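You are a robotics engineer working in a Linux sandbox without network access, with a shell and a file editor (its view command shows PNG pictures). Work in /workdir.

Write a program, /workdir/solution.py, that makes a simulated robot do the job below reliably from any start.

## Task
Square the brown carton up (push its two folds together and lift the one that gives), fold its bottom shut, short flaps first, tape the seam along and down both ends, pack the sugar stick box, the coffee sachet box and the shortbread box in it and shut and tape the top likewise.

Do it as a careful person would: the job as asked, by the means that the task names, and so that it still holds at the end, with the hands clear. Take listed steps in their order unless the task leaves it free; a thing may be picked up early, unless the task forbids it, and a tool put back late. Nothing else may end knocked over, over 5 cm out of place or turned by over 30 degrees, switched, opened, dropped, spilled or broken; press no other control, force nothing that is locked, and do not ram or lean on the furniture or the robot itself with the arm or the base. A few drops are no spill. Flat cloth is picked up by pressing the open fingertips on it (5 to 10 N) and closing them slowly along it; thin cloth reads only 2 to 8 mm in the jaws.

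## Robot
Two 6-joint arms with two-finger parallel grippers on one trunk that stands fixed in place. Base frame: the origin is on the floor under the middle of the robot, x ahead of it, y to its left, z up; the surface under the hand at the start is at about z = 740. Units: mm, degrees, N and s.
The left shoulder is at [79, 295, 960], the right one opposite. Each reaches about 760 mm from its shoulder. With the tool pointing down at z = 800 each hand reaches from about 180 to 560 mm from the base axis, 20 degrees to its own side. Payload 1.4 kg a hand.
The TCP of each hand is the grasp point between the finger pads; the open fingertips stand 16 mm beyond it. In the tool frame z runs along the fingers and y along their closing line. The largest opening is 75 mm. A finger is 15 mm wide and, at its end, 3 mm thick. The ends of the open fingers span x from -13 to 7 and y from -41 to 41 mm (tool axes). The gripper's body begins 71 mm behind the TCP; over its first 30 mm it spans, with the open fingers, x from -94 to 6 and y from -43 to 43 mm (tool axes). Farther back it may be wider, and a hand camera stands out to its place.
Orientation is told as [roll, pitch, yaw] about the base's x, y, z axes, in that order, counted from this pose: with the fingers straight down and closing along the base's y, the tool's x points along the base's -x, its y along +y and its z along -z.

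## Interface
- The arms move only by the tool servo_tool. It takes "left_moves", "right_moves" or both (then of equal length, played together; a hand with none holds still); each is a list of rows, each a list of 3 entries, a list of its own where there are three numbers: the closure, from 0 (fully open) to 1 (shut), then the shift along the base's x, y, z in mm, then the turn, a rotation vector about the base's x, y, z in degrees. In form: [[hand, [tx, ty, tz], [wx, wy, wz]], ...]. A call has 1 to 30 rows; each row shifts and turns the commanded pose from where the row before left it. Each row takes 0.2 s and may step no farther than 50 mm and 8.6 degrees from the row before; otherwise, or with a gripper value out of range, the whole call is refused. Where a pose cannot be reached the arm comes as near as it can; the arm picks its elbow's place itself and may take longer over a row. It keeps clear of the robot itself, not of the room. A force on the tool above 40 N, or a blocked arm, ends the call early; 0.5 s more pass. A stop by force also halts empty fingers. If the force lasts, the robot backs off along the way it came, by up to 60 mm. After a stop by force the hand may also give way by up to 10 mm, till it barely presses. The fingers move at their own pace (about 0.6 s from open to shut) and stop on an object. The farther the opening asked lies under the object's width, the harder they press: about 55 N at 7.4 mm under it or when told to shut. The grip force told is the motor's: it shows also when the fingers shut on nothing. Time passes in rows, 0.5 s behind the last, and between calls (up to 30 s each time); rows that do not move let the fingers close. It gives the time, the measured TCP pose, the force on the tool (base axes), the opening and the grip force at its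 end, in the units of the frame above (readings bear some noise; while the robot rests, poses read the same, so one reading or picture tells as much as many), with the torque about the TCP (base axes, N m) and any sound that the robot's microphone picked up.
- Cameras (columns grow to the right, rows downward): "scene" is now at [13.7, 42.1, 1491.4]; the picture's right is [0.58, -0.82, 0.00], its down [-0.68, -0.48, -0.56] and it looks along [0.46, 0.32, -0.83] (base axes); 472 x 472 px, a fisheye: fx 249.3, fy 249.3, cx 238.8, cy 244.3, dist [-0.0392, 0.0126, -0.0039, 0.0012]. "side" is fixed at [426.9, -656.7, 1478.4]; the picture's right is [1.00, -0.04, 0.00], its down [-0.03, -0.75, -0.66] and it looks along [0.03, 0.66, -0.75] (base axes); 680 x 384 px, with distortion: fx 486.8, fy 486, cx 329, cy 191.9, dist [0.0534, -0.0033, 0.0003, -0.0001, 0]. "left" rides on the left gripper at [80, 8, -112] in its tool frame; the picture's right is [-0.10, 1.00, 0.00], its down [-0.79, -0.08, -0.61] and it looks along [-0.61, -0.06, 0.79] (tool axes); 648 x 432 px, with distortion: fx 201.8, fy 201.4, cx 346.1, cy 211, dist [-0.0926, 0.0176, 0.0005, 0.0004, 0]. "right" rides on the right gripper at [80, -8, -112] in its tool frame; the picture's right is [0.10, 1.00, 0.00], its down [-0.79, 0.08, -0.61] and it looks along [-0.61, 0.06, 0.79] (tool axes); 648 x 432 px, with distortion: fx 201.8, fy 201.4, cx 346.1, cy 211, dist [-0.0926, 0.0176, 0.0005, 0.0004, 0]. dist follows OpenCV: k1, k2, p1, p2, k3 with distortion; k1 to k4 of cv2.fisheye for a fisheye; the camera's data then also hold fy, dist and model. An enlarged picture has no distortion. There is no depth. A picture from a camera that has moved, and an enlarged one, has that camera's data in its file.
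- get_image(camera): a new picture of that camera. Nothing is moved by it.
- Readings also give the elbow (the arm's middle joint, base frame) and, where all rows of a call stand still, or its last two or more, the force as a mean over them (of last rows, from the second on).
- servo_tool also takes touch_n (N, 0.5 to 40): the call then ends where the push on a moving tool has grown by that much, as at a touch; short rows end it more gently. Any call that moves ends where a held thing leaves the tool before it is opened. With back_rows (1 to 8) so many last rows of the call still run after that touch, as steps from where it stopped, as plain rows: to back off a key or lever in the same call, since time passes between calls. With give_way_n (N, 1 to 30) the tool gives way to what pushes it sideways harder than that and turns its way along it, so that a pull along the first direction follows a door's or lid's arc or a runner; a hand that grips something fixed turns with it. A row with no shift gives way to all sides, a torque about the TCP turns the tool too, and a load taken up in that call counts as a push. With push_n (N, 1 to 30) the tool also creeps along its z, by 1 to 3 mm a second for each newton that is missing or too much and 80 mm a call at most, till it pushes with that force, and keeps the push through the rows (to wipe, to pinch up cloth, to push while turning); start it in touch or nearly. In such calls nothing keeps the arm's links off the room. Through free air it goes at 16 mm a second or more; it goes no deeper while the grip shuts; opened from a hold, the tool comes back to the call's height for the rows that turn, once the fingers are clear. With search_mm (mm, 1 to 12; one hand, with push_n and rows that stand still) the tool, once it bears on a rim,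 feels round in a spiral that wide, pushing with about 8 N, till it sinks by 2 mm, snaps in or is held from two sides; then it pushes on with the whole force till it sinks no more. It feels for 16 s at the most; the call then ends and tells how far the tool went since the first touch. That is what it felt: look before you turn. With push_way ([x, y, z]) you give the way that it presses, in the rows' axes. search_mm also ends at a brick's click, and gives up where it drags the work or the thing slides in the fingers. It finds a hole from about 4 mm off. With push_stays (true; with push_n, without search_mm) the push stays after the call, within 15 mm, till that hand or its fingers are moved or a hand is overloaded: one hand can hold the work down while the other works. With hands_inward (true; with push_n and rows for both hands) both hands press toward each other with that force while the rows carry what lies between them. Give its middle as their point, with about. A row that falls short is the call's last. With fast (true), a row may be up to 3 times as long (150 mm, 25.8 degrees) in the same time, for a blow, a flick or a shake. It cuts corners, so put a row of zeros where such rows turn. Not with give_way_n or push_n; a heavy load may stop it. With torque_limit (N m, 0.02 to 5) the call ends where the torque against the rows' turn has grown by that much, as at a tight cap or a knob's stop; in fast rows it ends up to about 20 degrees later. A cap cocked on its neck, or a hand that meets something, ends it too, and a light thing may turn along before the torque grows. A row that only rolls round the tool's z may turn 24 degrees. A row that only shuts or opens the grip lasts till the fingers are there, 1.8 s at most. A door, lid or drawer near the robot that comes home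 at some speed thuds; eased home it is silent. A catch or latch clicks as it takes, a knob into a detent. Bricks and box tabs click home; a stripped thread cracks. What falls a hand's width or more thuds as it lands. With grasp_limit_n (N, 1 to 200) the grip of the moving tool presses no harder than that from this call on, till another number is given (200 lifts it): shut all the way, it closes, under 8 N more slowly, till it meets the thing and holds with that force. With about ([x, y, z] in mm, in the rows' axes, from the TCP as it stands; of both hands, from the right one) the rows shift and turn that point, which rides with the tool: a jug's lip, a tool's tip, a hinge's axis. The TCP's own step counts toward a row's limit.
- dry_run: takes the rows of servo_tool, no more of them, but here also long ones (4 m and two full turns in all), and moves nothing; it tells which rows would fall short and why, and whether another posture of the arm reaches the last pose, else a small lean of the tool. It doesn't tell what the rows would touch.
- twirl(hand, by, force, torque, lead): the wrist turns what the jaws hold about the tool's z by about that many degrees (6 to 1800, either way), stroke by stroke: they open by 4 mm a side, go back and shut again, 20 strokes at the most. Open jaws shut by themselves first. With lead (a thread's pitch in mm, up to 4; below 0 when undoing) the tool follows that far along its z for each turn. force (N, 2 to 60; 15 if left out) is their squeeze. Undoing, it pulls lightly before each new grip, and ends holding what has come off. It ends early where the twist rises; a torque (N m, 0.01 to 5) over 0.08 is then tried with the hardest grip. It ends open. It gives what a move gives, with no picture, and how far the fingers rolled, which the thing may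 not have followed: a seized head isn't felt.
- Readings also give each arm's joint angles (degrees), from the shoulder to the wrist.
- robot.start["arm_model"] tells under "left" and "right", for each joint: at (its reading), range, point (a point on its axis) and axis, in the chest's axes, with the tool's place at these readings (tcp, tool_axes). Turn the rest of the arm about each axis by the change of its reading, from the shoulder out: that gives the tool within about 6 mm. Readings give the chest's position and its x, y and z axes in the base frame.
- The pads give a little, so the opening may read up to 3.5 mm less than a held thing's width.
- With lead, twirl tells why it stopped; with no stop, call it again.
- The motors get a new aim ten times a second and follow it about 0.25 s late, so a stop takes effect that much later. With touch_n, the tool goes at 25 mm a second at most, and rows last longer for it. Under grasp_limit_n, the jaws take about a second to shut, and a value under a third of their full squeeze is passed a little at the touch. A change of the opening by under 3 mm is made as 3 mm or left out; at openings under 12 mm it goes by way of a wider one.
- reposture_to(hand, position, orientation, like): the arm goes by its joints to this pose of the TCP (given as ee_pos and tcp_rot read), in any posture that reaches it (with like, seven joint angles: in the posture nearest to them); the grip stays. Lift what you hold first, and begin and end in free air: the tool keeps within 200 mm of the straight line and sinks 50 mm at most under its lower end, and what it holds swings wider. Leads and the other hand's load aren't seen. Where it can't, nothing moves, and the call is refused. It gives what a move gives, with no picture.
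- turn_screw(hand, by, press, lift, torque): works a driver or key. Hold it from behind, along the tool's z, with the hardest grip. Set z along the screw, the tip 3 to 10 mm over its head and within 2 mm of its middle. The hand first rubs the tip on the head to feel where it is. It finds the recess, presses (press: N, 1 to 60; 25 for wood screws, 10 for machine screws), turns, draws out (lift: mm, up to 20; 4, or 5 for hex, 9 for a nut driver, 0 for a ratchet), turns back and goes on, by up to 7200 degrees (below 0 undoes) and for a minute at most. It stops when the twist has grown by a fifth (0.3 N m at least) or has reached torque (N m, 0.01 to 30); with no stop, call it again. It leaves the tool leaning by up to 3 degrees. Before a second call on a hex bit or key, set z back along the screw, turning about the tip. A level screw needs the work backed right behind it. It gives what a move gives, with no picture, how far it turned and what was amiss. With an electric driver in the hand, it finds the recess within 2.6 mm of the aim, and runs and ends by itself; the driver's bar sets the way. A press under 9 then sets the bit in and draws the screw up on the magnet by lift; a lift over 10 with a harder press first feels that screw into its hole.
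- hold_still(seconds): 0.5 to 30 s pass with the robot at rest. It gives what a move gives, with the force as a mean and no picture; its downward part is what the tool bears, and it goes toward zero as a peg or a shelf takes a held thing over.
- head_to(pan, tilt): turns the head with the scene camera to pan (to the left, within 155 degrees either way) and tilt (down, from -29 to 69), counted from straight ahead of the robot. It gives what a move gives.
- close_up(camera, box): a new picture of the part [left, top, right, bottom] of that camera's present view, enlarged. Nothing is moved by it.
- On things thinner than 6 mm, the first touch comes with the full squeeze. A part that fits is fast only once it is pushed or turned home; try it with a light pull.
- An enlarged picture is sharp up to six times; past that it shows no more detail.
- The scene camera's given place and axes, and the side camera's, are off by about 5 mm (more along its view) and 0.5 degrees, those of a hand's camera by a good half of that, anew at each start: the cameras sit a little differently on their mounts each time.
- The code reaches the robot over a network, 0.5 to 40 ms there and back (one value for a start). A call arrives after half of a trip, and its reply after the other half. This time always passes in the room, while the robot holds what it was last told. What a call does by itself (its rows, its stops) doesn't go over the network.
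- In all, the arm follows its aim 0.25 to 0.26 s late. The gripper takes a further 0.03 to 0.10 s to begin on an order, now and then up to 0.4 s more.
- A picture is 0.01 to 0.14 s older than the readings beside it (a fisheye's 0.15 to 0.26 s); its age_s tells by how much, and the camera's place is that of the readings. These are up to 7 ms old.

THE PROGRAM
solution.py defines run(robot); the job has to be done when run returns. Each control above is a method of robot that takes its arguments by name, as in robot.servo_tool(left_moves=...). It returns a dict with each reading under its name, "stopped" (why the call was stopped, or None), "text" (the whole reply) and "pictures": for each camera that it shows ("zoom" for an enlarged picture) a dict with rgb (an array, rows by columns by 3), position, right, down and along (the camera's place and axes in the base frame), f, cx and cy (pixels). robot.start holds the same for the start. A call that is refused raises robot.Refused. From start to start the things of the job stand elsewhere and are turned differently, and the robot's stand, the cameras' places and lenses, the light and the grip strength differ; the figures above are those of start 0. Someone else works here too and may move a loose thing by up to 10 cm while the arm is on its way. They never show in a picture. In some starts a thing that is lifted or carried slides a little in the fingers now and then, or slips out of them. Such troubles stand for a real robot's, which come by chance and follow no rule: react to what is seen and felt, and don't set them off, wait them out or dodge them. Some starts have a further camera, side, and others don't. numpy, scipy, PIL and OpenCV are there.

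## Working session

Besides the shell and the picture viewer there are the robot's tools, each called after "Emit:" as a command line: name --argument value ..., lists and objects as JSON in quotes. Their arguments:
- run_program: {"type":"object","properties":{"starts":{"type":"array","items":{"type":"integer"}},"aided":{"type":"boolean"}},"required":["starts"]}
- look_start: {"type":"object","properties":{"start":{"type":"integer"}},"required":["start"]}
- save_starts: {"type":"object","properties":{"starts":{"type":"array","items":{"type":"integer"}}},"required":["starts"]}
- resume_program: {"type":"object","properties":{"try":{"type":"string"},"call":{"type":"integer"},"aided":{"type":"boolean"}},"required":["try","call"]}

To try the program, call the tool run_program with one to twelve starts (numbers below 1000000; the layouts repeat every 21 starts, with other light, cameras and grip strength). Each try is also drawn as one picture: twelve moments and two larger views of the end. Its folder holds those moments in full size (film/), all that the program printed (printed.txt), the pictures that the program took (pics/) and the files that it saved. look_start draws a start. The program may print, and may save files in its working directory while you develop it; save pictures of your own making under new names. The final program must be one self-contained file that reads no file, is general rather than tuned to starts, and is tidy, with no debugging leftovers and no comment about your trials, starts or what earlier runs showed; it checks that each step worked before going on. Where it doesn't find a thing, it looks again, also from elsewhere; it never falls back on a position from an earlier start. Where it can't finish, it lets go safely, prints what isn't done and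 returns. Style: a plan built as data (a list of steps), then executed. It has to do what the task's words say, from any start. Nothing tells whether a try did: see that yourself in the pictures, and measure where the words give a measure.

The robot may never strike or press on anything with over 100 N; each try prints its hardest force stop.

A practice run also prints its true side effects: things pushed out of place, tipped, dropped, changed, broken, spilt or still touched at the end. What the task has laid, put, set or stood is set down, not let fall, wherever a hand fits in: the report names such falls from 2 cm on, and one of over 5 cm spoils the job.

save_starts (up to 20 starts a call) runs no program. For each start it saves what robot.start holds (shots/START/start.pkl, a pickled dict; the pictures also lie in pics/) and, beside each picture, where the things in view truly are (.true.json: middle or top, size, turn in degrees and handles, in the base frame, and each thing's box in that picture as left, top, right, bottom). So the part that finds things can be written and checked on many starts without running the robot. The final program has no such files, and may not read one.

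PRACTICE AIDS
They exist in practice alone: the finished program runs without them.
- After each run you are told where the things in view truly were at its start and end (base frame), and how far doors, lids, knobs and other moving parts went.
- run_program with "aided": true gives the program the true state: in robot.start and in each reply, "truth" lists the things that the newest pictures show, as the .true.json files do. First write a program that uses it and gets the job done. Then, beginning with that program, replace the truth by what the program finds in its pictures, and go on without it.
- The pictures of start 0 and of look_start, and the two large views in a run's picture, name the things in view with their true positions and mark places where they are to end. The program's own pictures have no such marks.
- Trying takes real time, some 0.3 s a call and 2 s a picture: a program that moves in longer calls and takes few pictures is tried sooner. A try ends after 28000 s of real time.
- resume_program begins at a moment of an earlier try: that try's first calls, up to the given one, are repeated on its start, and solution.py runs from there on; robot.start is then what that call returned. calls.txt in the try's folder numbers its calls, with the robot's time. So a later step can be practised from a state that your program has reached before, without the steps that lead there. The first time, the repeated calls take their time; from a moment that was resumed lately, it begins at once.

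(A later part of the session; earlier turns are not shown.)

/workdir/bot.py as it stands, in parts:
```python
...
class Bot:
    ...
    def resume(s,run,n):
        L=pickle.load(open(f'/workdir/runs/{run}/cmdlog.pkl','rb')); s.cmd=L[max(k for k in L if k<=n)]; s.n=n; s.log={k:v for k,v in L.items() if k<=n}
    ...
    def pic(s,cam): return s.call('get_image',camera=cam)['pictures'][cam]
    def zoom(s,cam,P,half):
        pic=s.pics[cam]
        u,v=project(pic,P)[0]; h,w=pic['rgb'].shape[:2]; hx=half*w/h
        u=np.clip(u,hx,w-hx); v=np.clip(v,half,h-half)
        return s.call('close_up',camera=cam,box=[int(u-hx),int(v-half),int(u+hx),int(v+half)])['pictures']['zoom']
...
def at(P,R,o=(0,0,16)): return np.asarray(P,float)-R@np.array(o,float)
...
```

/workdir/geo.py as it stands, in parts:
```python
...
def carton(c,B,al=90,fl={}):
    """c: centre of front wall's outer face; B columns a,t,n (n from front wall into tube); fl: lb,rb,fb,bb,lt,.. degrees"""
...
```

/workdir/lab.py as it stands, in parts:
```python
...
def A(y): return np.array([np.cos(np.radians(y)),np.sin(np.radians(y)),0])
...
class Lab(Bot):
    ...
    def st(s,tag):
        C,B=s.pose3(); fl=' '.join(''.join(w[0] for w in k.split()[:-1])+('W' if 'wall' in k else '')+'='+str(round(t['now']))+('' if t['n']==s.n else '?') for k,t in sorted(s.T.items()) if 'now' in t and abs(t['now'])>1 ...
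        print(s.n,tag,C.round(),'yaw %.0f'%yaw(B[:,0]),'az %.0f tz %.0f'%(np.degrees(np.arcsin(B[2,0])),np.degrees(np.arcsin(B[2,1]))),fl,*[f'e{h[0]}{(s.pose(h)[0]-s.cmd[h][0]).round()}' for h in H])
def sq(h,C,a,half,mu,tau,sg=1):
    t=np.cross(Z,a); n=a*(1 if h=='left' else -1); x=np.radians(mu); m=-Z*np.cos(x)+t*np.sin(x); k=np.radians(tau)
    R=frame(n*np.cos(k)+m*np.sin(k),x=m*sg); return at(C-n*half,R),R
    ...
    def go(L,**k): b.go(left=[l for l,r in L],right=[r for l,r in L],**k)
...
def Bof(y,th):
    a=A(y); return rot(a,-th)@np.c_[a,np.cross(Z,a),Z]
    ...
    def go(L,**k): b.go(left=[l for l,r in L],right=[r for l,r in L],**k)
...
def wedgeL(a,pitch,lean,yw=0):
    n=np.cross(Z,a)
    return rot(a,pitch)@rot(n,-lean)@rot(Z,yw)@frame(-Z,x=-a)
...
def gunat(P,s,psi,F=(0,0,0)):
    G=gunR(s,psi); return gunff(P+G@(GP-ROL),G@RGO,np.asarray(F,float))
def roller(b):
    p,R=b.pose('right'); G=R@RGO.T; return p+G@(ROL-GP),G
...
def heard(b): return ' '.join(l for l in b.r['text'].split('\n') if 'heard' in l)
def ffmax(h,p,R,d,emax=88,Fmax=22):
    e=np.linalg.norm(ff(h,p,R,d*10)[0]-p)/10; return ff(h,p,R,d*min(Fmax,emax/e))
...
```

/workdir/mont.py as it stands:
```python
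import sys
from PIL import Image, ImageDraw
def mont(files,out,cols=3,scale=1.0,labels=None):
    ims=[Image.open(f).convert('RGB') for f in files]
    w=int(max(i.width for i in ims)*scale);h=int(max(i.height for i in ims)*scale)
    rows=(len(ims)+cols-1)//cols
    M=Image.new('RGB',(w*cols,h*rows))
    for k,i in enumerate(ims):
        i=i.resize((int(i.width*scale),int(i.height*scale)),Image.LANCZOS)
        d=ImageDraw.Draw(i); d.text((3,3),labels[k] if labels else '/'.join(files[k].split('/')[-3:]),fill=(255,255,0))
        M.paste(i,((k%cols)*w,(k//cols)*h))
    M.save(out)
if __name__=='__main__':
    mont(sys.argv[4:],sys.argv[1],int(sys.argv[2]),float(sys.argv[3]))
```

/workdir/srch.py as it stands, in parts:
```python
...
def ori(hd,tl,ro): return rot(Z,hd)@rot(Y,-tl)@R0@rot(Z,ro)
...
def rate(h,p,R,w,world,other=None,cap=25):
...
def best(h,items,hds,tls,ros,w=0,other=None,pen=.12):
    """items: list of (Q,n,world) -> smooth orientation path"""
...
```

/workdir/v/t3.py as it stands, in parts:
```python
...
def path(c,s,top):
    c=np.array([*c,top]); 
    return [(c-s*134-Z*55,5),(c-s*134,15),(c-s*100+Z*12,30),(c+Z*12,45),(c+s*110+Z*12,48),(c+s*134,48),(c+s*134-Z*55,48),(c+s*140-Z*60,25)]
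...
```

Emit:
run_program --starts '[1]' --aided true

```text
start 1: the program ran to its end; ended at 19 s after 11 calls; force stops 0; side effects: none; picture: runs/074_start1/film.png
truly, at the start (base frame, mm): brown carton middle [471.0, -60.0, 742.0], turned -88.0 degrees; sugar stick box middle [330.0, 179.0, 758.0], turned 31.0 degrees; brown carton inside top [427.0, -62.0, 828.0], turned -88.0 degrees; coffee sachet box middle [462.0, 197.0, 760.0], turned -97.0 degrees; shortbread box middle [582.0, 190.0, 757.0], turned 12.0 degrees; brown carton left bottom flap middle [380.0, -29.0, 749.0], turned to 0.0 degrees (shut 90.0, open 0.0); brown carton front bottom flap middle [377.0, -64.0, 742.0], turned to 0.0 degrees (shut 90.0, open 0.0); brown carton back bottom flap middle [384.0, -234.0, 752.0], turned to 0.0 degrees (shut 90.0, open 0.0); brown carton left wall middle [470.0, -25.0, 749.0], turned to 2.0 degrees (shut 90.0, open 0.0); brown carton right bottom flap middle [390.0, -269.0, 745.0], turned to -0.0 degrees (shut 90.0, open 0.0); brown carton back wall middle [478.0, -230.0, 752.0], turned to 178.0 degrees (shut 90.0, open 0.0); brown carton left top flap middle [559.0, -21.0, 749.0], turned to 0.0 degrees (shut 90.0, open 0.0); brown carton right wall middle [480.0, -265.0, 745.0], turned to 2.0 degrees (shut 90.0, open 0.0); brown carton front top flap middle [565.0, -56.0, 742.0], turned to 0.0 degrees (shut 90.0, open 0.0); brown carton back top flap middle [572.0, -226.0, 752.0], turned to 0.0 degrees (shut 90.0, open 0.0); brown carton right top flap middle [570.0, -261.0, 745.0], turned to -0.0 degrees (shut 90.0, open 0.0)
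truly, at the end (base frame, mm): brown carton middle [471.0, -60.0, 742.0], turned -88.0 degrees; sugar stick box middle [330.0, 179.0, 758.0], turned 31.0 degrees; brown carton inside top [427.0, -62.0, 828.0], turned -88.0 degrees; coffee sachet box middle [462.0, 197.0, 760.0], turned -97.0 degrees; shortbread box middle [582.0, 190.0, 757.0], turned 12.0 degrees; red tape gun middle [602.0, -469.0, 769.0], turned 19.0 degrees; brown carton right wall middle [480.0, -265.0, 745.0], turned to 2.0 degrees (shut 90.0, open 0.0); brown carton right bottom flap middle [390.0, -269.0, 745.0], turned to -0.0 degrees (shut 90.0, open 0.0); brown carton back wall middle [478.0, -230.0, 752.0], turned to 178.0 degrees (shut 90.0, open 0.0); brown carton back bottom flap middle [384.0, -234.0, 752.0], turned to 0.0 degrees (shut 90.0, open 0.0); brown carton right top flap middle [570.0, -261.0, 745.0], turned to -0.0 degrees (shut 90.0, open 0.0); brown carton back top flap middle [572.0, -226.0, 752.0], turned to 0.0 degrees (shut 90.0, open 0.0); brown carton left bottom flap middle [380.0, -29.0, 749.0], turned to 0.0 degrees (shut 90.0, open 0.0); brown carton left wall middle [470.0, -25.0, 749.0], turned to 2.0 degrees (shut 90.0, open 0.0); brown carton front bottom flap middle [377.0, -64.0, 742.0], turned to 0.0 degrees (shut 90.0, open 0.0); brown carton front top flap middle [565.0, -56.0, 742.0], turned to 0.0 degrees (shut 90.0, open 0.0)
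truly, parts that move: brown carton left bottom flap turns from 90 (shut) to 0 (open) degrees: 0 at the start, 0 to 0 on the way, 0 at the end; brown carton front bottom flap turns from 90 (shut) to 0 (open) degrees: 0 at the start, 0 to 0 on the way, 0 at the end; brown carton back bottom flap turns from 90 (shut) to 0 (open) degrees: 0 at the start, 0 to 0 on the way, 0 at the end; brown carton left wall turns from 90 (shut) to 0 (open) degrees: 2 at the start, 2 to 2 on the way, 2 at the end; brown carton right bottom flap turns from 90 (shut) to 0 (open) degrees: -0 at the start, -0 to -0 on the way, -0 at the end; brown carton back wall turns from 90 (shut) to 0 (open) degrees: 178 at the start, 178 to 178 on the way, 178 at the end; brown carton left top flap turns from 90 (shut) to 0 (open) degrees: 0 at the start, 0 to 0 on the way, 0 at the end; brown carton right wall turns from 90 (shut) to 0 (open) degrees: 2 at the start, 2 to 2 on the way, 2 at the end
!!  None ['left hand out of reach, approached as far as the arm can: row 10 (row 10: joint 4 at its end (1 is at the shoulder); short by 19.0 mm and 0.0 degrees)']
144 left off [ 475. -145.  747.] yaw -88 az -1 tz 0 lW=2 el[0. 0. 0.] er[ -17. -121.  -97.]
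!!  None ['right hand out of reach, approached as far as the arm can: row 3 (row 3: joint 4 at its end (1 is at the shoulder); short by 5.0 mm and 2.0 degrees)']
145 back [ 475. -145.  747.] yaw -88 az -1 tz 0 lW=2 el[0. 0. 0.] er[0. 0. 0.]
152 down [ 475. -145.  747.] yaw -88 az -1 tz 0 lW=2 el[-0.  0.  0.] er[-1. -2.  4.]
{'sugar stick box': ([330.0, 179.0, 758.0], 31.0, [125.0, 52.0, 36.0]), 'coffee sachet box': ([462.0, 197.0, 760.0], -97.0, [115.0, 54.0, 40.0]), 'shortbread box': ([582.0, 190.0, 757.0], 12.0, [135.0, 50.0, 34.0]), 'red tape gun': ([602.0, -469.0, 769.0], 19.0, [307.0, 125.0, 58.0])}
['brown carton', 'sugar stick box', 'inside', 'coffee sachet box', 'shortbread box', 'left bottom flap', 'front bottom flap', 'back bottom flap', 'left wall', 'right bottom flap', 'back wall', 'left top flap', 'right wall', 'front top flap', 'back top flap', 'right top flap', 'red tape gun']
```

Emit:
resume_program --try "073_start1" --call 143 --aided true

```text
start 1: the program ran to its end; ended at 435 s after 12 calls; force stops 0; side effects: none; picture: runs/075_start1/film.png
truly, at the start (base frame, mm): brown carton middle [471.0, -60.0, 742.0], turned -88.0 degrees; sugar stick box middle [330.0, 179.0, 758.0], turned 31.0 degrees; brown carton inside top [427.0, -62.0, 828.0], turned -88.0 degrees; coffee sachet box middle [462.0, 197.0, 760.0], turned -97.0 degrees; shortbread box middle [582.0, 190.0, 757.0], turned 12.0 degrees; brown carton left bottom flap middle [380.0, -29.0, 749.0], turned to 0.0 degrees (shut 90.0, open 0.0); brown carton front bottom flap middle [377.0, -64.0, 742.0], turned to 0.0 degrees (shut 90.0, open 0.0); brown carton back bottom flap middle [384.0, -234.0, 752.0], turned to 0.0 degrees (shut 90.0,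 open 0.0); brown carton left wall middle [470.0, -25.0, 749.0], turned to 2.0 degrees (shut 90.0, open 0.0); brown carton right bottom flap middle [390.0, -269.0, 745.0], turned to -0.0 degrees (shut 90.0, open 0.0); brown carton back wall middle [478.0, -230.0, 752.0], turned to 178.0 degrees (shut 90.0, open 0.0); brown carton left top flap middle [559.0, -21.0, 749.0], turned to 0.0 degrees (shut 90.0, open 0.0); brown carton right wall middle [480.0, -265.0, 745.0], turned to 2.0 degrees (shut 90.0, open 0.0); brown carton front top flap middle [565.0, -56.0, 742.0], turned to 0.0 degrees (shut 90.0, open 0.0); brown carton back top flap middle [572.0, -226.0, 752.0], turned to 0.0 degrees (shut 90.0, open 0.0); brown carton right top flap middle [570.0, -261.0, 745.0], turned to -0.0 degrees (shut 90.0, open 0.0)
truly, at the end (base frame, mm): brown carton middle [370.0, -166.0, 876.0], turned -42.0 degrees; sugar stick box middle [330.0, 179.0, 758.0], turned 31.0 degrees; brown carton inside top [428.0, -102.0, 921.0], turned -42.0 degrees; coffee sachet box middle [462.0, 198.0, 760.0], turned -96.0 degrees; shortbread box middle [582.0, 190.0, 757.0], turned 12.0 degrees; red tape gun middle [456.0, -423.0, 769.0], turned 58.0 degrees; brown carton left wall middle [340.0, -21.0, 876.0], turned to 88.4 degrees (shut 90.0, open 0.0); brown carton right wall middle [520.0, -186.0, 876.0], turned to 88.4 degrees (shut 90.0, open 0.0); brown carton right top flap middle [520.0, -186.0, 787.0], turned to 0.0 degrees (shut 90.0, open 0.0); brown carton left bottom flap middle [371.0, -51.0, 921.0], turned to 92.7 degrees (shut 90.0, open 0.0); brown carton front top flap middle [371.0, -165.0, 783.0], turned to 1.9 degrees (shut 90.0, open 0.0); brown carton left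 top flap middle [340.0, -21.0, 787.0], turned to -0.0 degrees (shut 90.0, open 0.0); brown carton right bottom flap middle [489.0, -156.0, 923.0], turned to 90.0 degrees (shut 90.0, open 0.0); brown carton back wall middle [490.0, -41.0, 876.0], turned to 91.6 degrees (shut 90.0, open 0.0); brown carton front bottom flap middle [399.0, -134.0, 927.0], turned to 90.2 degrees (shut 90.0, open 0.0); brown carton back bottom flap middle [461.0, -73.0, 927.0], turned to 90.3 degrees (shut 90.0, open 0.0)
truly, parts that move: brown carton left bottom flap turns from 90 (shut) to 0 (open) degrees: 0 at the start, 0 to 92.7 on the way, 92.7 at the end; brown carton front bottom flap turns from 90 (shut) to 0 (open) degrees: 0 at the start, 0 to 90.3 on the way, 90.2 at the end; brown carton back bottom flap turns from 90 (shut) to 0 (open) degrees: 0 at the start, 0 to 90.3 on the way, 90.3 at the end; brown carton left wall turns from 90 (shut) to 0 (open) degrees: 2 at the start, 2 to 88.4 on the way, 88.4 at the end; brown carton right bottom flap turns from 90 (shut) to 0 (open) degrees: -0 at the start, -0 to 90 on the way, 90 at the end; brown carton back wall turns from 90 (shut) to 0 (open) degrees: 178 at the start, 91.6 to 178 on the way, 91.6 at the end; brown carton left top flap turns from 90 (shut) to 0 (open) degrees: 0 at the start, 0 to 0 on the way, -0 at the end; brown carton right wall turns from 90 (shut) to 0 (open) degrees: 2 at the start, 2 to 88.4 on the way, 88.4 at the end
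144 left off [ 430. -104.  876.] yaw -43 az 0 tz -90 bb=90 fb=90 ft=2 lb=93 lW=88 rb=90 el[ 3.  0. -0.] er[ -8.  -4. -37.]
146 back [ 430. -104.  876.] yaw -43 az 0 tz -90 bb=90 fb=90 ft=2 lb=93 lW=88 rb=90 el[ 2.  0. -1.] er[-10.   1. -36.]
153 down [ 430. -104.  876.] yaw -43 az 0 tz -90 bb=90 fb=90 ft=2 lb=93 lW=88 rb=90 el[ 2.  0. -1.] er[-4. -3.  1.]
{'sugar stick box': ([330.0, 179.0, 758.0], 31.0, [125.0, 52.0, 36.0]), 'coffee sachet box': ([462.0, 198.0, 760.0], -96.0, [115.0, 54.0, 40.0]), 'shortbread box': ([582.0, 190.0, 757.0], 12.0, [135.0, 50.0, 34.0]), 'red tape gun': ([456.0, -423.0, 769.0], 58.0, [307.0, 125.0, 58.0])}
['brown carton', 'sugar stick box', 'inside', 'coffee sachet box', 'shortbread box', 'back bottom flap', 'red tape gun', 'left bottom flap', 'back wall', 'front bottom flap', 'left wall', 'right bottom flap', 'back top flap', 'right wall', 'left top flap', 'front top flap', 'right top flap']
```

```bash
cd /workdir; ls runs/075_start1/pics | tail; python3 mont.py v/a.png 2 1.0 $(ls runs/075_start1/pics/*zoom.png | tail -2)
```

```text
194_scene.json
194_scene.png
195_zoom.json
195_zoom.png
196_left.json
196_left.png
197_zoom.json
197_zoom.png
202_side.json
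202_side.png
```

View /workdir/v/a.png

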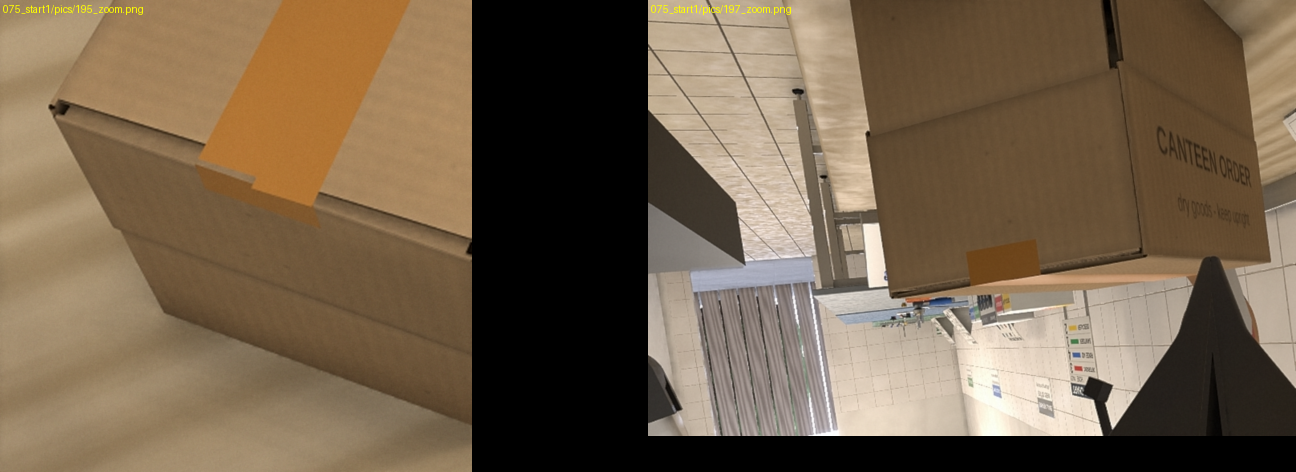

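```bash
cd /workdir; cat > solution.py <<'EOF'
import sys; sys.path.insert(0,'/workdir')
from lab import *
def run(robot):
    b=Lab(robot); b.resume('073_start1',128); b.gun=1
    y=-43; a=A(y); n=np.cross(Z,a); T=np.array([431,-106,929.]); s=-a; b.nomT=T,a
    g=lambda u,z,psi,F=(0,0,0),no=-6:gunat(T+(u-5)*a+(z+1)*Z+no*n,s,psi,F)
    def look(tag,cam='scene'):
        P,G=roller(b); hd=heard(b); b.pic(cam); b.zoom(cam,P+a*10,30); b.st(f"{tag} roller(u,n,z)={np.array([(P-T)@a,(P-T)@n,(P-T)[2]])+[9,9,7]} psi={np.degrees(np.arctan2(G[:,0]@a,-G[2,0])):.0f} {hd}")
    b.go(right=[g(-134,-10,54,a*5,-9)],step=8); look('in')
    for z in (-22,-34,-44,-54): b.go(right=[g(-134,z,54,a*5,-9)],step=6); look('down')
    b.go(right=[g(-134,-54,35,a*3,-9)],turn=3); look('tilt35')
    b.go(right=[g(-170,-54,35)],step=8); look('away')
EOF
python3 dry.py 2>&1 | cut -c1-60
```

```text
130 in roller(u,n,z)=[-531.7 -307.2 -970.3] psi=-70  t=1
132 down roller(u,n,z)=[-531.7 -307.2 -970.3] psi=-70  t=2
134 down roller(u,n,z)=[-531.7 -307.2 -970.3] psi=-70  t=4
136 down roller(u,n,z)=[-531.7 -307.2 -970.3] psi=-70  t=4
138 down roller(u,n,z)=[-531.7 -307.2 -970.3] psi=-70  t=5
140 tilt35 roller(u,n,z)=[-531.7 -307.2 -970.3] psi=-70  t=7
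142 away roller(u,n,z)=[-531.7 -307.2 -970.3] psi=-70  t=9
```

Emit:
resume_program --try "073_start1" --call 128 --aided true

```text
start 1: the program ran to its end; ended at 410 s after 21 calls; force stops 0; side effects: order carton is still touched; order carton back is still touched; order carton left is still touched; order carton back bottom is still touched; order gun is still touched; order carton right is still touched; picture: runs/076_start1/film.png
truly, at the start (base frame, mm): brown carton middle [471.0, -60.0, 742.0], turned -88.0 degrees; sugar stick box middle [330.0, 179.0, 758.0], turned 31.0 degrees; brown carton inside top [427.0, -62.0, 828.0], turned -88.0 degrees; coffee sachet box middle [462.0, 197.0, 760.0], turned -97.0 degrees; shortbread box middle [582.0, 190.0, 757.0], turned 12.0 degrees; brown carton left bottom flap middle [380.0, -29.0, 749.0], turned to 0.0 degrees (shut 90.0, open 0.0); brown carton front bottom flap middle [377.0, -64.0, 742.0], turned to 0.0 degrees (shut 90.0, open 0.0); brown carton back bottom flap middle [384.0, -234.0, 752.0], turned to 0.0 degrees (shut 90.0, open 0.0); brown carton left wall middle [470.0, -25.0, 749.0], turned to 2.0 degrees (shut 90.0, open 0.0); brown carton right bottom flap middle [390.0, -269.0, 745.0], turned to -0.0 degrees (shut 90.0, open 0.0); brown carton back wall middle [478.0, -230.0, 752.0], turned to 178.0 degrees (shut 90.0, open 0.0); brown carton left top flap middle [559.0, -21.0, 749.0], turned to 0.0 degrees (shut 90.0, open 0.0); brown carton right wall middle [480.0, -265.0, 745.0], turned to 2.0 degrees (shut 90.0, open 0.0); brown carton front top flap middle [565.0, -56.0, 742.0], turned to 0.0 degrees (shut 90.0, open 0.0); brown carton back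 top flap middle [572.0, -226.0, 752.0], turned to 0.0 degrees (shut 90.0, open 0.0); brown carton right top flap middle [570.0, -261.0, 745.0], turned to -0.0 degrees (shut 90.0, open 0.0)
truly, at the end (base frame, mm): brown carton middle [246.0, 0.0, 876.0], turned -45.0 degrees; sugar stick box middle [315.0, 230.0, 758.0], turned -7.0 degrees; brown carton inside top [307.0, 61.0, 921.0], turned -45.0 degrees; coffee sachet box middle [462.0, 198.0, 760.0], turned -96.0 degrees; shortbread box middle [582.0, 190.0, 757.0], turned 12.0 degrees; brown carton right wall middle [393.0, -24.0, 876.0], turned to 90.5 degrees (shut 90.0, open 0.0); red tape gun middle [308.0, -17.0, 1040.0], turned -49.0 degrees; brown carton right bottom flap middle [362.0, 6.0, 923.0], turned to 89.7 degrees (shut 90.0, open 0.0); brown carton right top flap middle [393.0, -24.0, 786.0], turned to 0.0 degrees (shut 90.0, open 0.0); brown carton front bottom flap middle [276.0, 30.0, 927.0], turned to 89.5 degrees (shut 90.0, open 0.0); brown carton back bottom flap middle [336.0, 94.0, 927.0], turned to 89.9 degrees (shut 90.0, open 0.0); brown carton back wall middle [367.0, 124.0, 876.0], turned to 89.5 degrees (shut 90.0, open 0.0); brown carton left bottom flap middle [251.0, 118.0, 921.0], turned to 92.5 degrees (shut 90.0, open 0.0); brown carton back top flap middle [366.0, 124.0, 783.0], turned to 1.2 degrees (shut 90.0, open 0.0); brown carton left wall middle [220.0, 148.0, 876.0], turned to 90.5 degrees (shut 90.0, open 0.0); brown carton front top flap middle [246.0, -1.0, 783.0], turned to -0.3 degrees (shut 90.0, open 0.0)
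truly, parts that move: brown carton left bottom flap turns from 90 (shut) to 0 (open) degrees: 0 at the start, 0 to 92.7 on the way, 92.5 at the end; brown carton front bottom flap turns from 90 (shut) to 0 (open) degrees: 0 at the start, 0 to 89.6 on the way, 89.5 at the end; brown carton back bottom flap turns from 90 (shut) to 0 (open) degrees: 0 at the start, 0 to 90.3 on the way, 89.9 at the end; brown carton left wall turns from 90 (shut) to 0 (open) degrees: 2 at the start, 2 to 90.6 on the way, 90.5 at the end; brown carton right bottom flap turns from 90 (shut) to 0 (open) degrees: -0 at the start, -0 to 90 on the way, 89.7 at the end; brown carton back wall turns from 90 (shut) to 0 (open) degrees: 178 at the start, 89.4 to 178 on the way, 89.5 at the end; brown carton left top flap turns from 90 (shut) to 0 (open) degrees: 0 at the start, 0 to 1.3 on the way, 1.3 at the end; brown carton right wall turns from 90 (shut) to 0 (open) degrees: 2 at the start, 2 to 90.6 on the way, 90.5 at the end
131 in roller(u,n,z)=[-90.6 -22.2  13.8] psi=62  [306.  62. 876.] yaw -45 az 0 tz -90 bb=90 fb=90 lb=92 lW=91 rb=90 el[ 15. -15.  42.] er[ -4.   2. -16.]
134 down roller(u,n,z)=[-86.3 -24.1  11.3] psi=63  [306.  62. 876.] yaw -45 az 0 tz -90 bb=90 fb=90 lb=92 lW=91 rb=90 el[ 15. -15.  42.] er[-3. -1. -8.]
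137 down roller(u,n,z)=[-78.1 -29.9   2.4] psi=65  [306.  62. 876.] yaw -45 az 0 tz -90 bb=90 fb=90 lb=92 lW=91 rb=90 el[ 15. -15.  42.] er[ -1.  -6. -10.]
140 down roller(u,n,z)=[-76.3 -30.8  -3. ] psi=64  [306.  62. 876.] yaw -45 az 0 tz -90 bb=90 fb=90 lb=92 lW=91 rb=90 el[ 15. -15.  42.] er[ 1. -8. -4.]
143 down roller(u,n,z)=[-74.5 -29.7  -5. ] psi=65  [306.  62. 876.] yaw -45 az 0 tz -90 bb=90 fb=90 lb=92 lW=91 rb=90 el[ 16. -15.  42.] er[ 2. -7.  2.]
146 tilt35 roller(u,n,z)=[-68.1 -19.8 -20. ] psi=44  [306.  62. 876.] yaw -45 az 0 tz -90 bb=90 fb=90 lb=92 lW=91 rb=90 el[ 16. -15.  42.] er[  7. -17.  -8.]
149 away roller(u,n,z)=[-80.9 -29.1 -14.1] psi=47  [306.  62. 876.] yaw -45 az 0 tz -90 bb=90 fb=90 lb=92 lW=90 rb=90 el[ 15. -15.  42.] er[ 28. -46. -10.]
```

```bash
cd /workdir; sed -n '96,132p' runs/076_start1/calls.txt | cut -c1-200; echo; sed -n '96,132p' runs/073_start1/calls.txt | cut -c1-200; ls runs/076_start1/pics | grep -v json | tail -50 | tr '\n' ' '
```

```text
96 344.1 s servo_tool
97 346.2 s servo_tool
98 347.4 s servo_tool
99 354.0 s servo_tool
100 356.8 s servo_tool
101 358.1 s servo_tool
102 360.3 s servo_tool
103 366.8 s servo_tool
104 369.4 s servo_tool
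105 370.5 s head_to
106 370.6 s get_image
107 370.6 s close_up
108 371.8 s servo_tool
109 373.9 s servo_tool
110 373.9 s get_image
111 374.0 s close_up
112 375.7 s servo_tool
113 375.8 s get_image
114 375.8 s close_up
115 379.2 s servo_tool
116 379.2 s get_image
117 379.2 s close_up
118 384.4 s servo_tool
119 384.4 s get_image
120 384.4 s close_up
121 387.9 s servo_tool
122 394.2 s servo_tool
123 394.3 s get_image
124 394.3 s close_up
125 397.3 s servo_tool
126 399.6 s servo_tool
127 399.6 s get_image
128 399.7 s close_up
129 401.0 s servo_tool
130 401.1 s get_image
131 401.1 s close_up
132 402.2 s servo_tool

96 344.1 s servo_tool
97 346.2 s servo_tool
98 347.4 s servo_tool
99 354.0 s servo_tool
100 356.8 s servo_tool
101 358.1 s servo_tool
102 360.3 s servo_tool
103 366.8 s servo_tool
104 369.4 s servo_tool
105 370.5 s head_to
106 370.6 s get_image
107 370.6 s close_up
108 371.8 s servo_tool
109 373.9 s servo_tool
110 373.9 s get_image
111 374.0 s close_up
112 375.7 s servo_tool
113 375.8 s get_image
114 375.8 s close_up
115 379.3 s servo_tool
116 379.3 s get_image
117 379.3 s close_up
118 384.5 s servo_tool
119 384.5 s get_image
120 384.5 s close_up
121 387.9 s servo_tool
122 394.2 s servo_tool
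123 394.3 s get_image
124 394.3 s close_up
125 397.3 s servo_tool
126 399.6 s servo_tool
127 399.6 s get_image
128 399.7 s close_up
129 401.2 s servo_tool
130 401.2 s get_image
131 401.3 s close_up
132 403.0 s servo_tool
174_zoom.png 176_scene.png 177_zoom.png 179_scene.png 180_zoom.png 182_scene.png 183_zoom.png 185_scene.png 186_zoom.png 188_scene.png 189_zoom.png 191_scene.png 192_zoom.png 194_scene.png 195_zoom.png 
```

View /workdir/runs/076_start1/film.png

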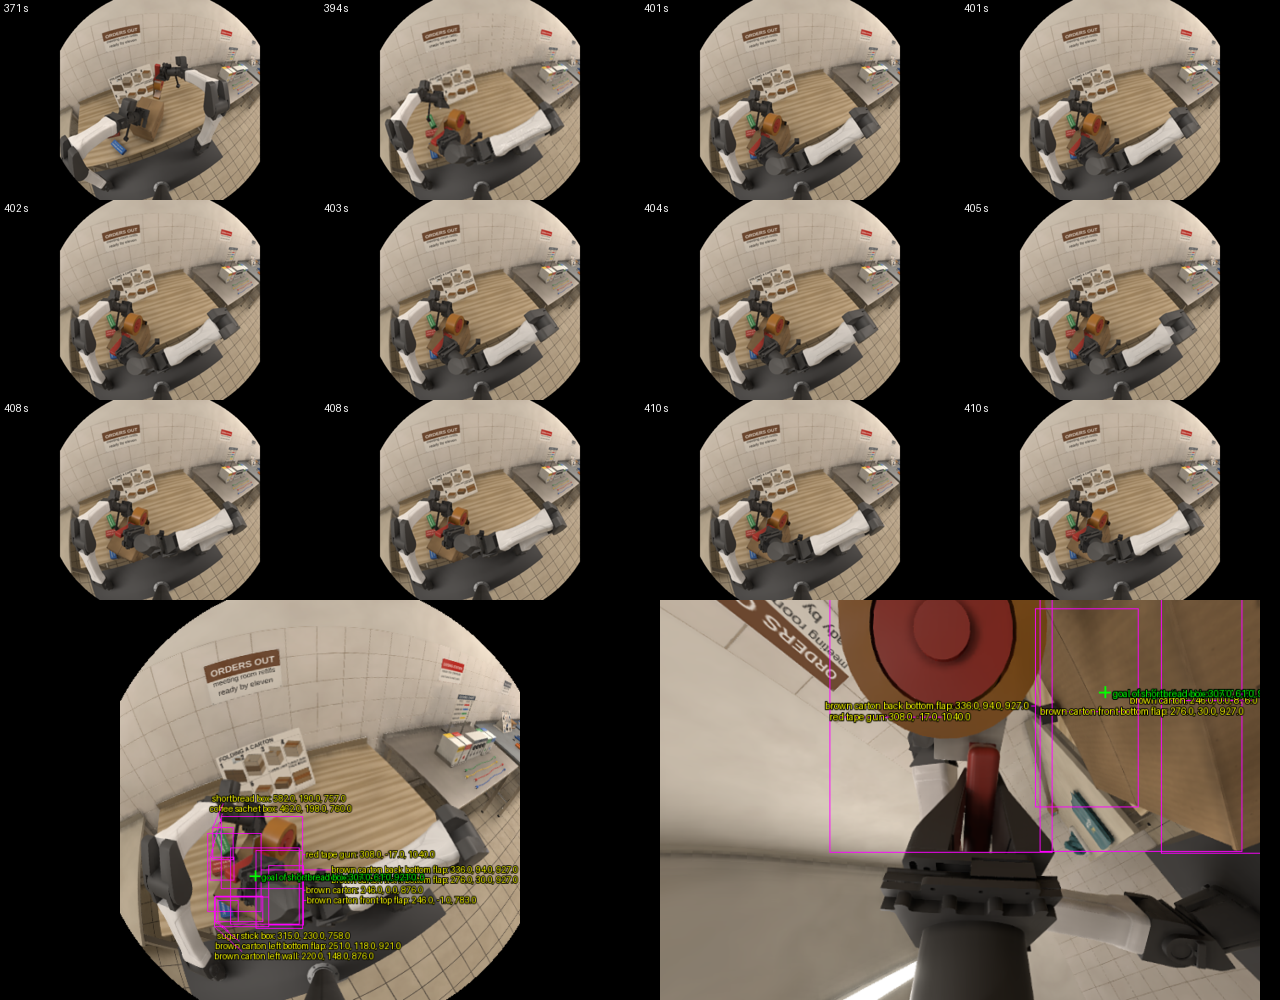

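```bash
cd /workdir; ls runs/076_start1/pics | grep -v json | tr '\n' ' '; ls runs/076_start1 runs/076_start1/film
```

```text
174_zoom.png 176_scene.png 177_zoom.png 179_scene.png 180_zoom.png 182_scene.png 183_zoom.png 185_scene.png 186_zoom.png 188_scene.png 189_zoom.png 191_scene.png 192_zoom.png 194_scene.png 195_zoom.png runs/076_start1:
calls.txt
cmdlog.pkl
film
film.png
pics
printed.txt
raw.pkl
solution.py

runs/076_start1/film:
00_371s.png
01_394s.png
02_401s.png
03_401s.png
04_402s.png
05_403s.png
06_404s.png
07_405s.png
08_408s.png
09_408s.png
10_410s.png
11_410s.png
```

```bash
cd /workdir; cat > solution.py <<'EOF'
import sys; sys.path.insert(0,'/workdir')
from lab import *
def run(robot):
    b=Lab(robot); b.resume('072_start1',107); b.gun=1
    y=-43; a=A(y); n=np.cross(Z,a); T=np.array([431,-106,929.]); s=-a; b.nomT=T,a
    g=lambda u,z,psi,F=(0,0,0),no=-6:gunat(T+(u-5)*a+(z+1)*Z+no*n,s,psi,F)
    def look(tag,cam=None):
        P,G=roller(b); hd=heard(b)
        if cam: b.pic(cam); b.zoom(cam,P+a*10,45)
        b.st(f"{tag} roller(u,n,z)={np.array([(P-T)@a,(P-T)@n,(P-T)[2]])+[9,9,7]} psi={np.degrees(np.arctan2(G[:,0]@a,-G[2,0])):.0f} {hd}")
    b.go(right=g(150,-33,5,no=-2),step=15)
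    b.go(right=[g(132,-33,5,no=-2),g(132,-33,5,s*4.2,-2)],step=8); look('wall')
    b.go(right=[g(132,0,5,s*4.2,-2)],step=6); look('up')
    b.go(right=[g(132,8,7,no=-2),g(128,20,12),g(113,18,18)],step=8); look('over')
    b.go(right=[g(113,10,18,-Z*6),g(70,10,22,-Z*6),g(40,10,25,-Z*6)],step=8); look('top')
    R1=rot(a,-4)@wedgeL(a,0,42); p1=at(T-75*a+Z*7,R1); R=ori(y-45,52,-45); p=at(T-30*a+68*n+Z*3,R)
    b.go(left=[(p1-a*35,R1,0),(p1-a*70+n*40+Z*20,R1,.5),(p+n*70-a*60+Z*35,R,1),(p+n*20+Z*35,R,1),(p+Z*15,R,1),(*ffmax('left',p,R,-Z,90),1)],step=25,turn=8); b.st('held')
    b.go(right=[g(-40,10,35,-Z*6),g(-122,10,48,-Z*6)],step=8); look('end')
    b.go(right=[g(-125,12,50),g(-140,8,52),g(-140,-8,54)],step=8); look('round')
    b.go(right=[g(-134,-10,54,a*5,-9)],step=8); look('in','left')
    for z in (-22,-34,-44,-54): b.go(right=[g(-134,z,54,a*5,-9)],step=6); look('down')
    look('','left')
    b.go(right=[g(-134,-54,35,a*3,-9)],turn=3); look('tilt35')
    b.go(right=[g(-170,-54,35)],step=8); look('away')
EOF
python3 dry.py 2>&1 | cut -c1-40 | grep -v roller
```

```text
113 held t=18
```

Emit:
resume_program --try "072_start1" --call 107 --aided true

```text
start 1: the program ran to its end; ended at 408 s after 19 calls; force stops 0; side effects: order carton back bottom is still touched; order gun is still touched; picture: runs/077_start1/film.png
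truly, at the start (base frame, mm): brown carton middle [471.0, -60.0, 742.0], turned -88.0 degrees; sugar stick box middle [330.0, 179.0, 758.0], turned 31.0 degrees; brown carton inside top [427.0, -62.0, 828.0], turned -88.0 degrees; coffee sachet box middle [462.0, 197.0, 760.0], turned -97.0 degrees; shortbread box middle [582.0, 190.0, 757.0], turned 12.0 degrees; brown carton left bottom flap middle [380.0, -29.0, 749.0], turned to 0.0 degrees (shut 90.0, open 0.0); brown carton front bottom flap middle [377.0, -64.0, 742.0], turned to 0.0 degrees (shut 90.0, open 0.0); brown carton back bottom flap middle [384.0, -234.0, 752.0], turned to 0.0 degrees (shut 90.0, open 0.0); brown carton left wall middle [470.0, -25.0, 749.0], turned to 2.0 degrees (shut 90.0, open 0.0); brown carton right bottom flap middle [390.0, -269.0, 745.0], turned to -0.0 degrees (shut 90.0, open 0.0); brown carton back wall middle [478.0, -230.0, 752.0], turned to 178.0 degrees (shut 90.0, open 0.0); brown carton left top flap middle [559.0, -21.0, 749.0], turned to 0.0 degrees (shut 90.0, open 0.0); brown carton right wall middle [480.0, -265.0, 745.0], turned to 2.0 degrees (shut 90.0, open 0.0); brown carton front top flap middle [565.0, -56.0, 742.0], turned to 0.0 degrees (shut 90.0, open 0.0); brown carton back top flap middle [572.0, -226.0, 752.0], turned to 0.0 degrees (shut 90.0, open 0.0); brown carton right top flap middle [570.0, -261.0, 745.0], turned to -0.0 degrees (shut 90.0, open 0.0)
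truly, at the end (base frame, mm): brown carton middle [373.0, -169.0, 876.0], turned -42.0 degrees; sugar stick box middle [330.0, 179.0, 758.0], turned 31.0 degrees; brown carton inside top [431.0, -105.0, 921.0], turned -42.0 degrees; coffee sachet box middle [462.0, 198.0, 760.0], turned -96.0 degrees; shortbread box middle [582.0, 190.0, 757.0], turned 12.0 degrees; brown carton back bottom flap middle [463.0, -75.0, 927.0], turned to 90.3 degrees (shut 90.0, open 0.0); red tape gun middle [272.0, 41.0, 1011.0], turned -37.0 degrees; brown carton back wall middle [492.0, -43.0, 876.0], turned to 91.6 degrees (shut 90.0, open 0.0); brown carton left bottom flap middle [373.0, -54.0, 921.0], turned to 92.7 degrees (shut 90.0, open 0.0); brown carton front bottom flap middle [401.0, -137.0, 927.0], turned to 90.2 degrees (shut 90.0, open 0.0); brown carton left wall middle [342.0, -24.0, 876.0], turned to 88.4 degrees (shut 90.0, open 0.0); brown carton back top flap middle [492.0, -43.0, 783.0], turned to -0.1 degrees (shut 90.0, open 0.0); brown carton right wall middle [523.0, -188.0, 876.0], turned to 88.4 degrees (shut 90.0, open 0.0); brown carton left top flap middle [342.0, -24.0, 786.0], turned to -0.0 degrees (shut 90.0, open 0.0); brown carton front top flap middle [373.0, -168.0, 783.0], turned to 1.4 degrees (shut 90.0, open 0.0); brown carton right top flap middle [523.0, -188.0, 787.0], turned to 0.0 degrees (shut 90.0, open 0.0)
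truly, parts that move: brown carton left bottom flap turns from 90 (shut) to 0 (open) degrees: 0 at the start, 0 to 92.7 on the way, 92.7 at the end; brown carton front bottom flap turns from 90 (shut) to 0 (open) degrees: 0 at the start, 0 to 90.3 on the way, 90.2 at the end; brown carton back bottom flap turns from 90 (shut) to 0 (open) degrees: 0 at the start, 0 to 90.3 on the way, 90.3 at the end; brown carton left wall turns from 90 (shut) to 0 (open) degrees: 2 at the start, 2 to 88.4 on the way, 88.4 at the end; brown carton right bottom flap turns from 90 (shut) to 0 (open) degrees: -0 at the start, -0 to 90 on the way, 90 at the end; brown carton back wall turns from 90 (shut) to 0 (open) degrees: 178 at the start, 91.6 to 178 on the way, 91.6 at the end; brown carton left top flap turns from 90 (shut) to 0 (open) degrees: 0 at the start, 0 to 0 on the way, -0 at the end; brown carton right wall turns from 90 (shut) to 0 (open) degrees: 2 at the start, 2 to 88.4 on the way, 88.4 at the end
109 wall roller(u,n,z)=[132.2   4.5 -31.9] psi=4 heard: rip [ 431. -106.  876.] yaw -43 az 0 tz -90 bb=90 fb=90 ft=2 lb=93 lW=88 rb=90 el[ 40. -40.  61.] er[ 15. -24. -22.]
110 up roller(u,n,z)=[131.8   4.   -4.1] psi=3  [ 431. -106.  876.] yaw -43 az 0 tz -90 bb=90 fb=90 ft=2 lb=93 lW=88 rb=90 el[ 40. -40.  61.] er[ 17. -24. -28.]
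111 over roller(u,n,z)=[111.5  -1.2  19.5] psi=17  [ 431. -105.  876.] yaw -43 az 0 tz -90 bb=90 fb=90 ft=2 lb=93 lW=88 rb=90 el[ 40. -40.  61.] er[ -6.  -1. -40.]
112 top roller(u,n,z)=[48.   4.3 15.2] psi=26 heard: rip, rip, rip [ 432. -105.  876.] yaw -43 az 0 tz -90 bb=90 fb=90 ft=2 lb=93 lW=88 rb=90 el[ 40. -40.  61.] er[ 5. -1. 14.]
113 held [ 430. -104.  876.] yaw -43 az 0 tz -90 bb=90 fb=90 ft=2 lb=93 lW=88 rb=90 el[ 19. -26.  79.] er[ 4. -0. 13.]
114 end roller(u,n,z)=[-112.9   -2.1   12.5] psi=49 heard: rip, rip, rip, rip [ 430. -104.  876.] yaw -43 az 0 tz -90 bb=90 fb=90 ft=2 lb=93 lW=88 rb=90 el[ 18. -26.  79.] er[ 2. -6.  0.]
115 round roller(u,n,z)=[-137.5    3.3   -4.2] psi=54  [ 430. -104.  876.] yaw -43 az 0 tz -90 bb=90 fb=90 ft=2 lb=93 lW=88 rb=90 el[ 18. -26.  79.] er[ -4.   0. -21.]
118 in roller(u,n,z)=[-129.3   -1.2   -4.1] psi=55 heard: rip [ 432. -106.  876.] yaw -42 az 0 tz -90 bb=90 fb=90 lb=93 lW=88 rb=90 el[ 20. -28.  79.] er[-18.  22. -16.]
119 down roller(u,n,z)=[-129.4   -0.6  -13.5] psi=55  [ 432. -106.  876.] yaw -42 az 0 tz -90 bb=90 fb=90 lb=93 lW=88 rb=90 el[ 20. -28.  79.] er[-18.  21. -12.]
120 down roller(u,n,z)=[-129.9    0.   -25.4] psi=55 heard: rip [ 432. -106.  876.] yaw -42 az 0 tz -90 bb=90 fb=90 lb=93 lW=88 rb=90 el[ 20. -28.  79.] er[-18.  21. -12.]
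121 down roller(u,n,z)=[-129.8   -0.1  -35. ] psi=54  [ 432. -106.  876.] yaw -42 az 0 tz -90 bb=90 fb=90 lb=93 lW=88 rb=90 el[ 20. -28.  79.] er[-18.  21. -11.]
122 down roller(u,n,z)=[-130.1    0.   -44.6] psi=54 heard: rip [ 432. -106.  876.] yaw -42 az 0 tz -90 bb=90 fb=90 lb=93 lW=88 rb=90 el[ 20. -28.  79.] er[-19.  21. -10.]
124  roller(u,n,z)=[-130.1    0.   -44.6] psi=54 heard: rip [ 432. -106.  876.] yaw -42 az 0 tz -90 bb=90 fb=90 lb=93 lW=88 rb=90 el[ 20. -28.  79.] er[-19.  21. -10.]
125 tilt35 roller(u,n,z)=[-133.9    3.3  -48.5] psi=35 heard: snap [ 432. -106.  876.] yaw -42 az 0 tz -90 bb=90 fb=90 lb=93 lW=88 rb=90 el[ 20. -28.  79.] er[-17.  16. -21.]
126 away roller(u,n,z)=[-165.7   -0.8  -52.3] psi=35  [ 432. -106.  876.] yaw -42 az 0 tz -90 bb=90 fb=90 lb=93 lW=88 rb=90 el[ 20. -28.  79.] er[ -6.  -3. -28.]
```

```bash
cd /workdir; python3 mont.py v/a.png 2 0.9 $(ls runs/077_start1/pics/*zoom.png | tail -2) $(ls runs/077_start1/pics/*left.png | tail -1) $(ls runs/077_start1/film/* | tail -1)
```

```text
(no output)
```

View /workdir/v/a.png

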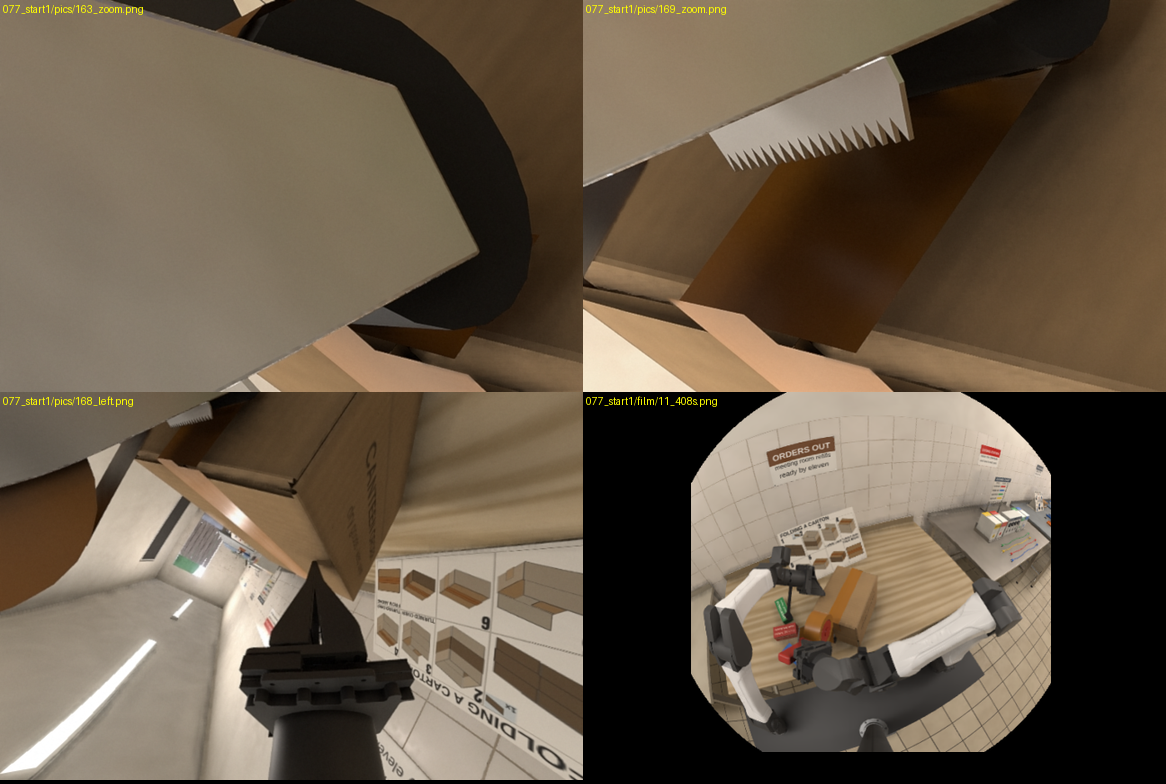

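```bash
cd /workdir
cat > v/t30.py <<'EOF'
import sys; sys.path.insert(0,'/workdir')
from lab import *
# th: 90 = bottom up, 180 = lying open end to robot, 270 = upright
def world(C,y,th):
    B=Bof(y,th); return carton(C-B[:,2]*88.5,B,90,dict(lb=90,rb=90,fb=90,bb=90)),B
def zc(th,lift):
    B=Bof(0,th); P=np.array([[0,t,n] for t in (-54,137) for n in (-88.5,88.5)]); return 740-(P@B.T)[:,2].min()+lift
def path(c0,y0,c1,y1,th0,th1,lift,t=10,N=7):
    out=[]
    for k in np.linspace(0,1,N):
        th=th0+(th1-th0)*k; y=y0+(y1-y0)*k; C=np.r_[np.array(c0)*(1-k)+np.array(c1)*k,zc(th,lift*np.sin(np.pi*k))]
        W,B=world(C,y,th); out.append((C+t*B[:,1],A(y),W,th-th0))
    return out
def left(P):
    res=[]
    for sg in (1,-1):
        for mu0 in range(-180,180,15):
            row=[]
            for C,a,W,dth in P:
                row.append(max((round(rate('left',*sq('left',C,a,124.5,mu0-dth,tau,sg),75,W)),-abs(tau-15),tau) for tau in (-30,-20,-10,0,10,20,30)))
            res.append((min(r[0] for r in row),sg,mu0,[(r[0],r[2]) for r in row]))
    return sorted(res,reverse=True)[:3]
def right(P):
    return best('right',[(C+a*123.5,-a,W) for C,a,W,_ in P],range(30,151,15),range(35,76,10),(-45,0,45))
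if __name__=='__main__':
    for args in (((430,-104),-43,(450,-60),-80,90,180,25),((450,-60),-80,(400,-40),-85,180,270,25),((430,-104),-43,(400,-40),-88,90,270,60)):
        P=path(*args); print(args); [print('  L',r) for r in left(P)]; print('  R',right(P))
EOF
python3 v/t30.py; python3 -c "
import sys; sys.path.insert(0,'/workdir')
from lab import *
print(Bof(-90,90),Bof(-90,180))"
```

```text
((430, -104), -43, (450, -60), -80, 90, 180, 25)
  L (13, 1, 45, [(22, 20), (22, 20), (24, 20), (25, 20), (25, 20), (24, 20), (13, 20)])
  L (13, -1, -135, [(22, -20), (22, -20), (24, -20), (25, -20), (25, -10), (24, -20), (13, -20)])
  L (12, 1, 60, [(12, 20), (22, 20), (22, 20), (25, 20), (25, 20), (25, 20), (18, 20)])
  R [((75, 75, 45), 12), ((75, 65, 45), 15), ((75, 65, 45), 24), ((75, 65, 45), 24), ((75, 65, 45), 24), ((75, 65, 45), 24), ((75, 65, 45), 25)]
((450, -60), -80, (400, -40), -85, 180, 270, 25)
  L (12, 1, 45, [(12, 20), (25, 20), (25, 20), (25, 20), (21, 20), (16, 20), (12, 20)])
  L (12, -1, -135, [(12, -20), (25, -20), (25, -20), (25, -20), (21, -20), (16, -20), (12, -20)])
  L (9, 1, 30, [(25, 20), (25, 20), (25, 20), (21, 20), (16, 20), (12, 20), (9, 20)])
  R [((60, 65, 45), 25), ((60, 65, 45), 25), ((60, 65, 45), 25), ((60, 65, 45), 25), ((60, 65, 45), 25), ((60, 65, 45), 25), ((60, 65, 45), 25)]
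((430, -104), -43, (400, -40), -88, 90, 270, 60)
  L (2, 1, 30, [(25, 20), (25, 20), (25, 20), (22, 20), (2, 20), (4, -30), (6, -30)])
  L (2, -1, -150, [(25, -20), (25, -20), (25, -20), (22, -20), (2, -20), (4, 30), (6, 30)])
  L (0, 1, 0, [(23, 20), (25, 20), (25, 20), (0, 30), (5, -30), (1, -30), (12, -30)])
  R [((75, 75, 45), 12), ((75, 65, 45), 19), ((75, 65, 45), 24), ((75, 65, 45), 24), ((75, 65, 45), 24), ((75, 65, 45), 25), ((75, 65, 45), 25)]
[[ 0.  0.  1.]
 [-1.  0.  0.]
 [ 0. -1.  0.]] [[ 0. -1.  0.]
 [-1. -0.  0.]
 [ 0. -0. -1.]]
```

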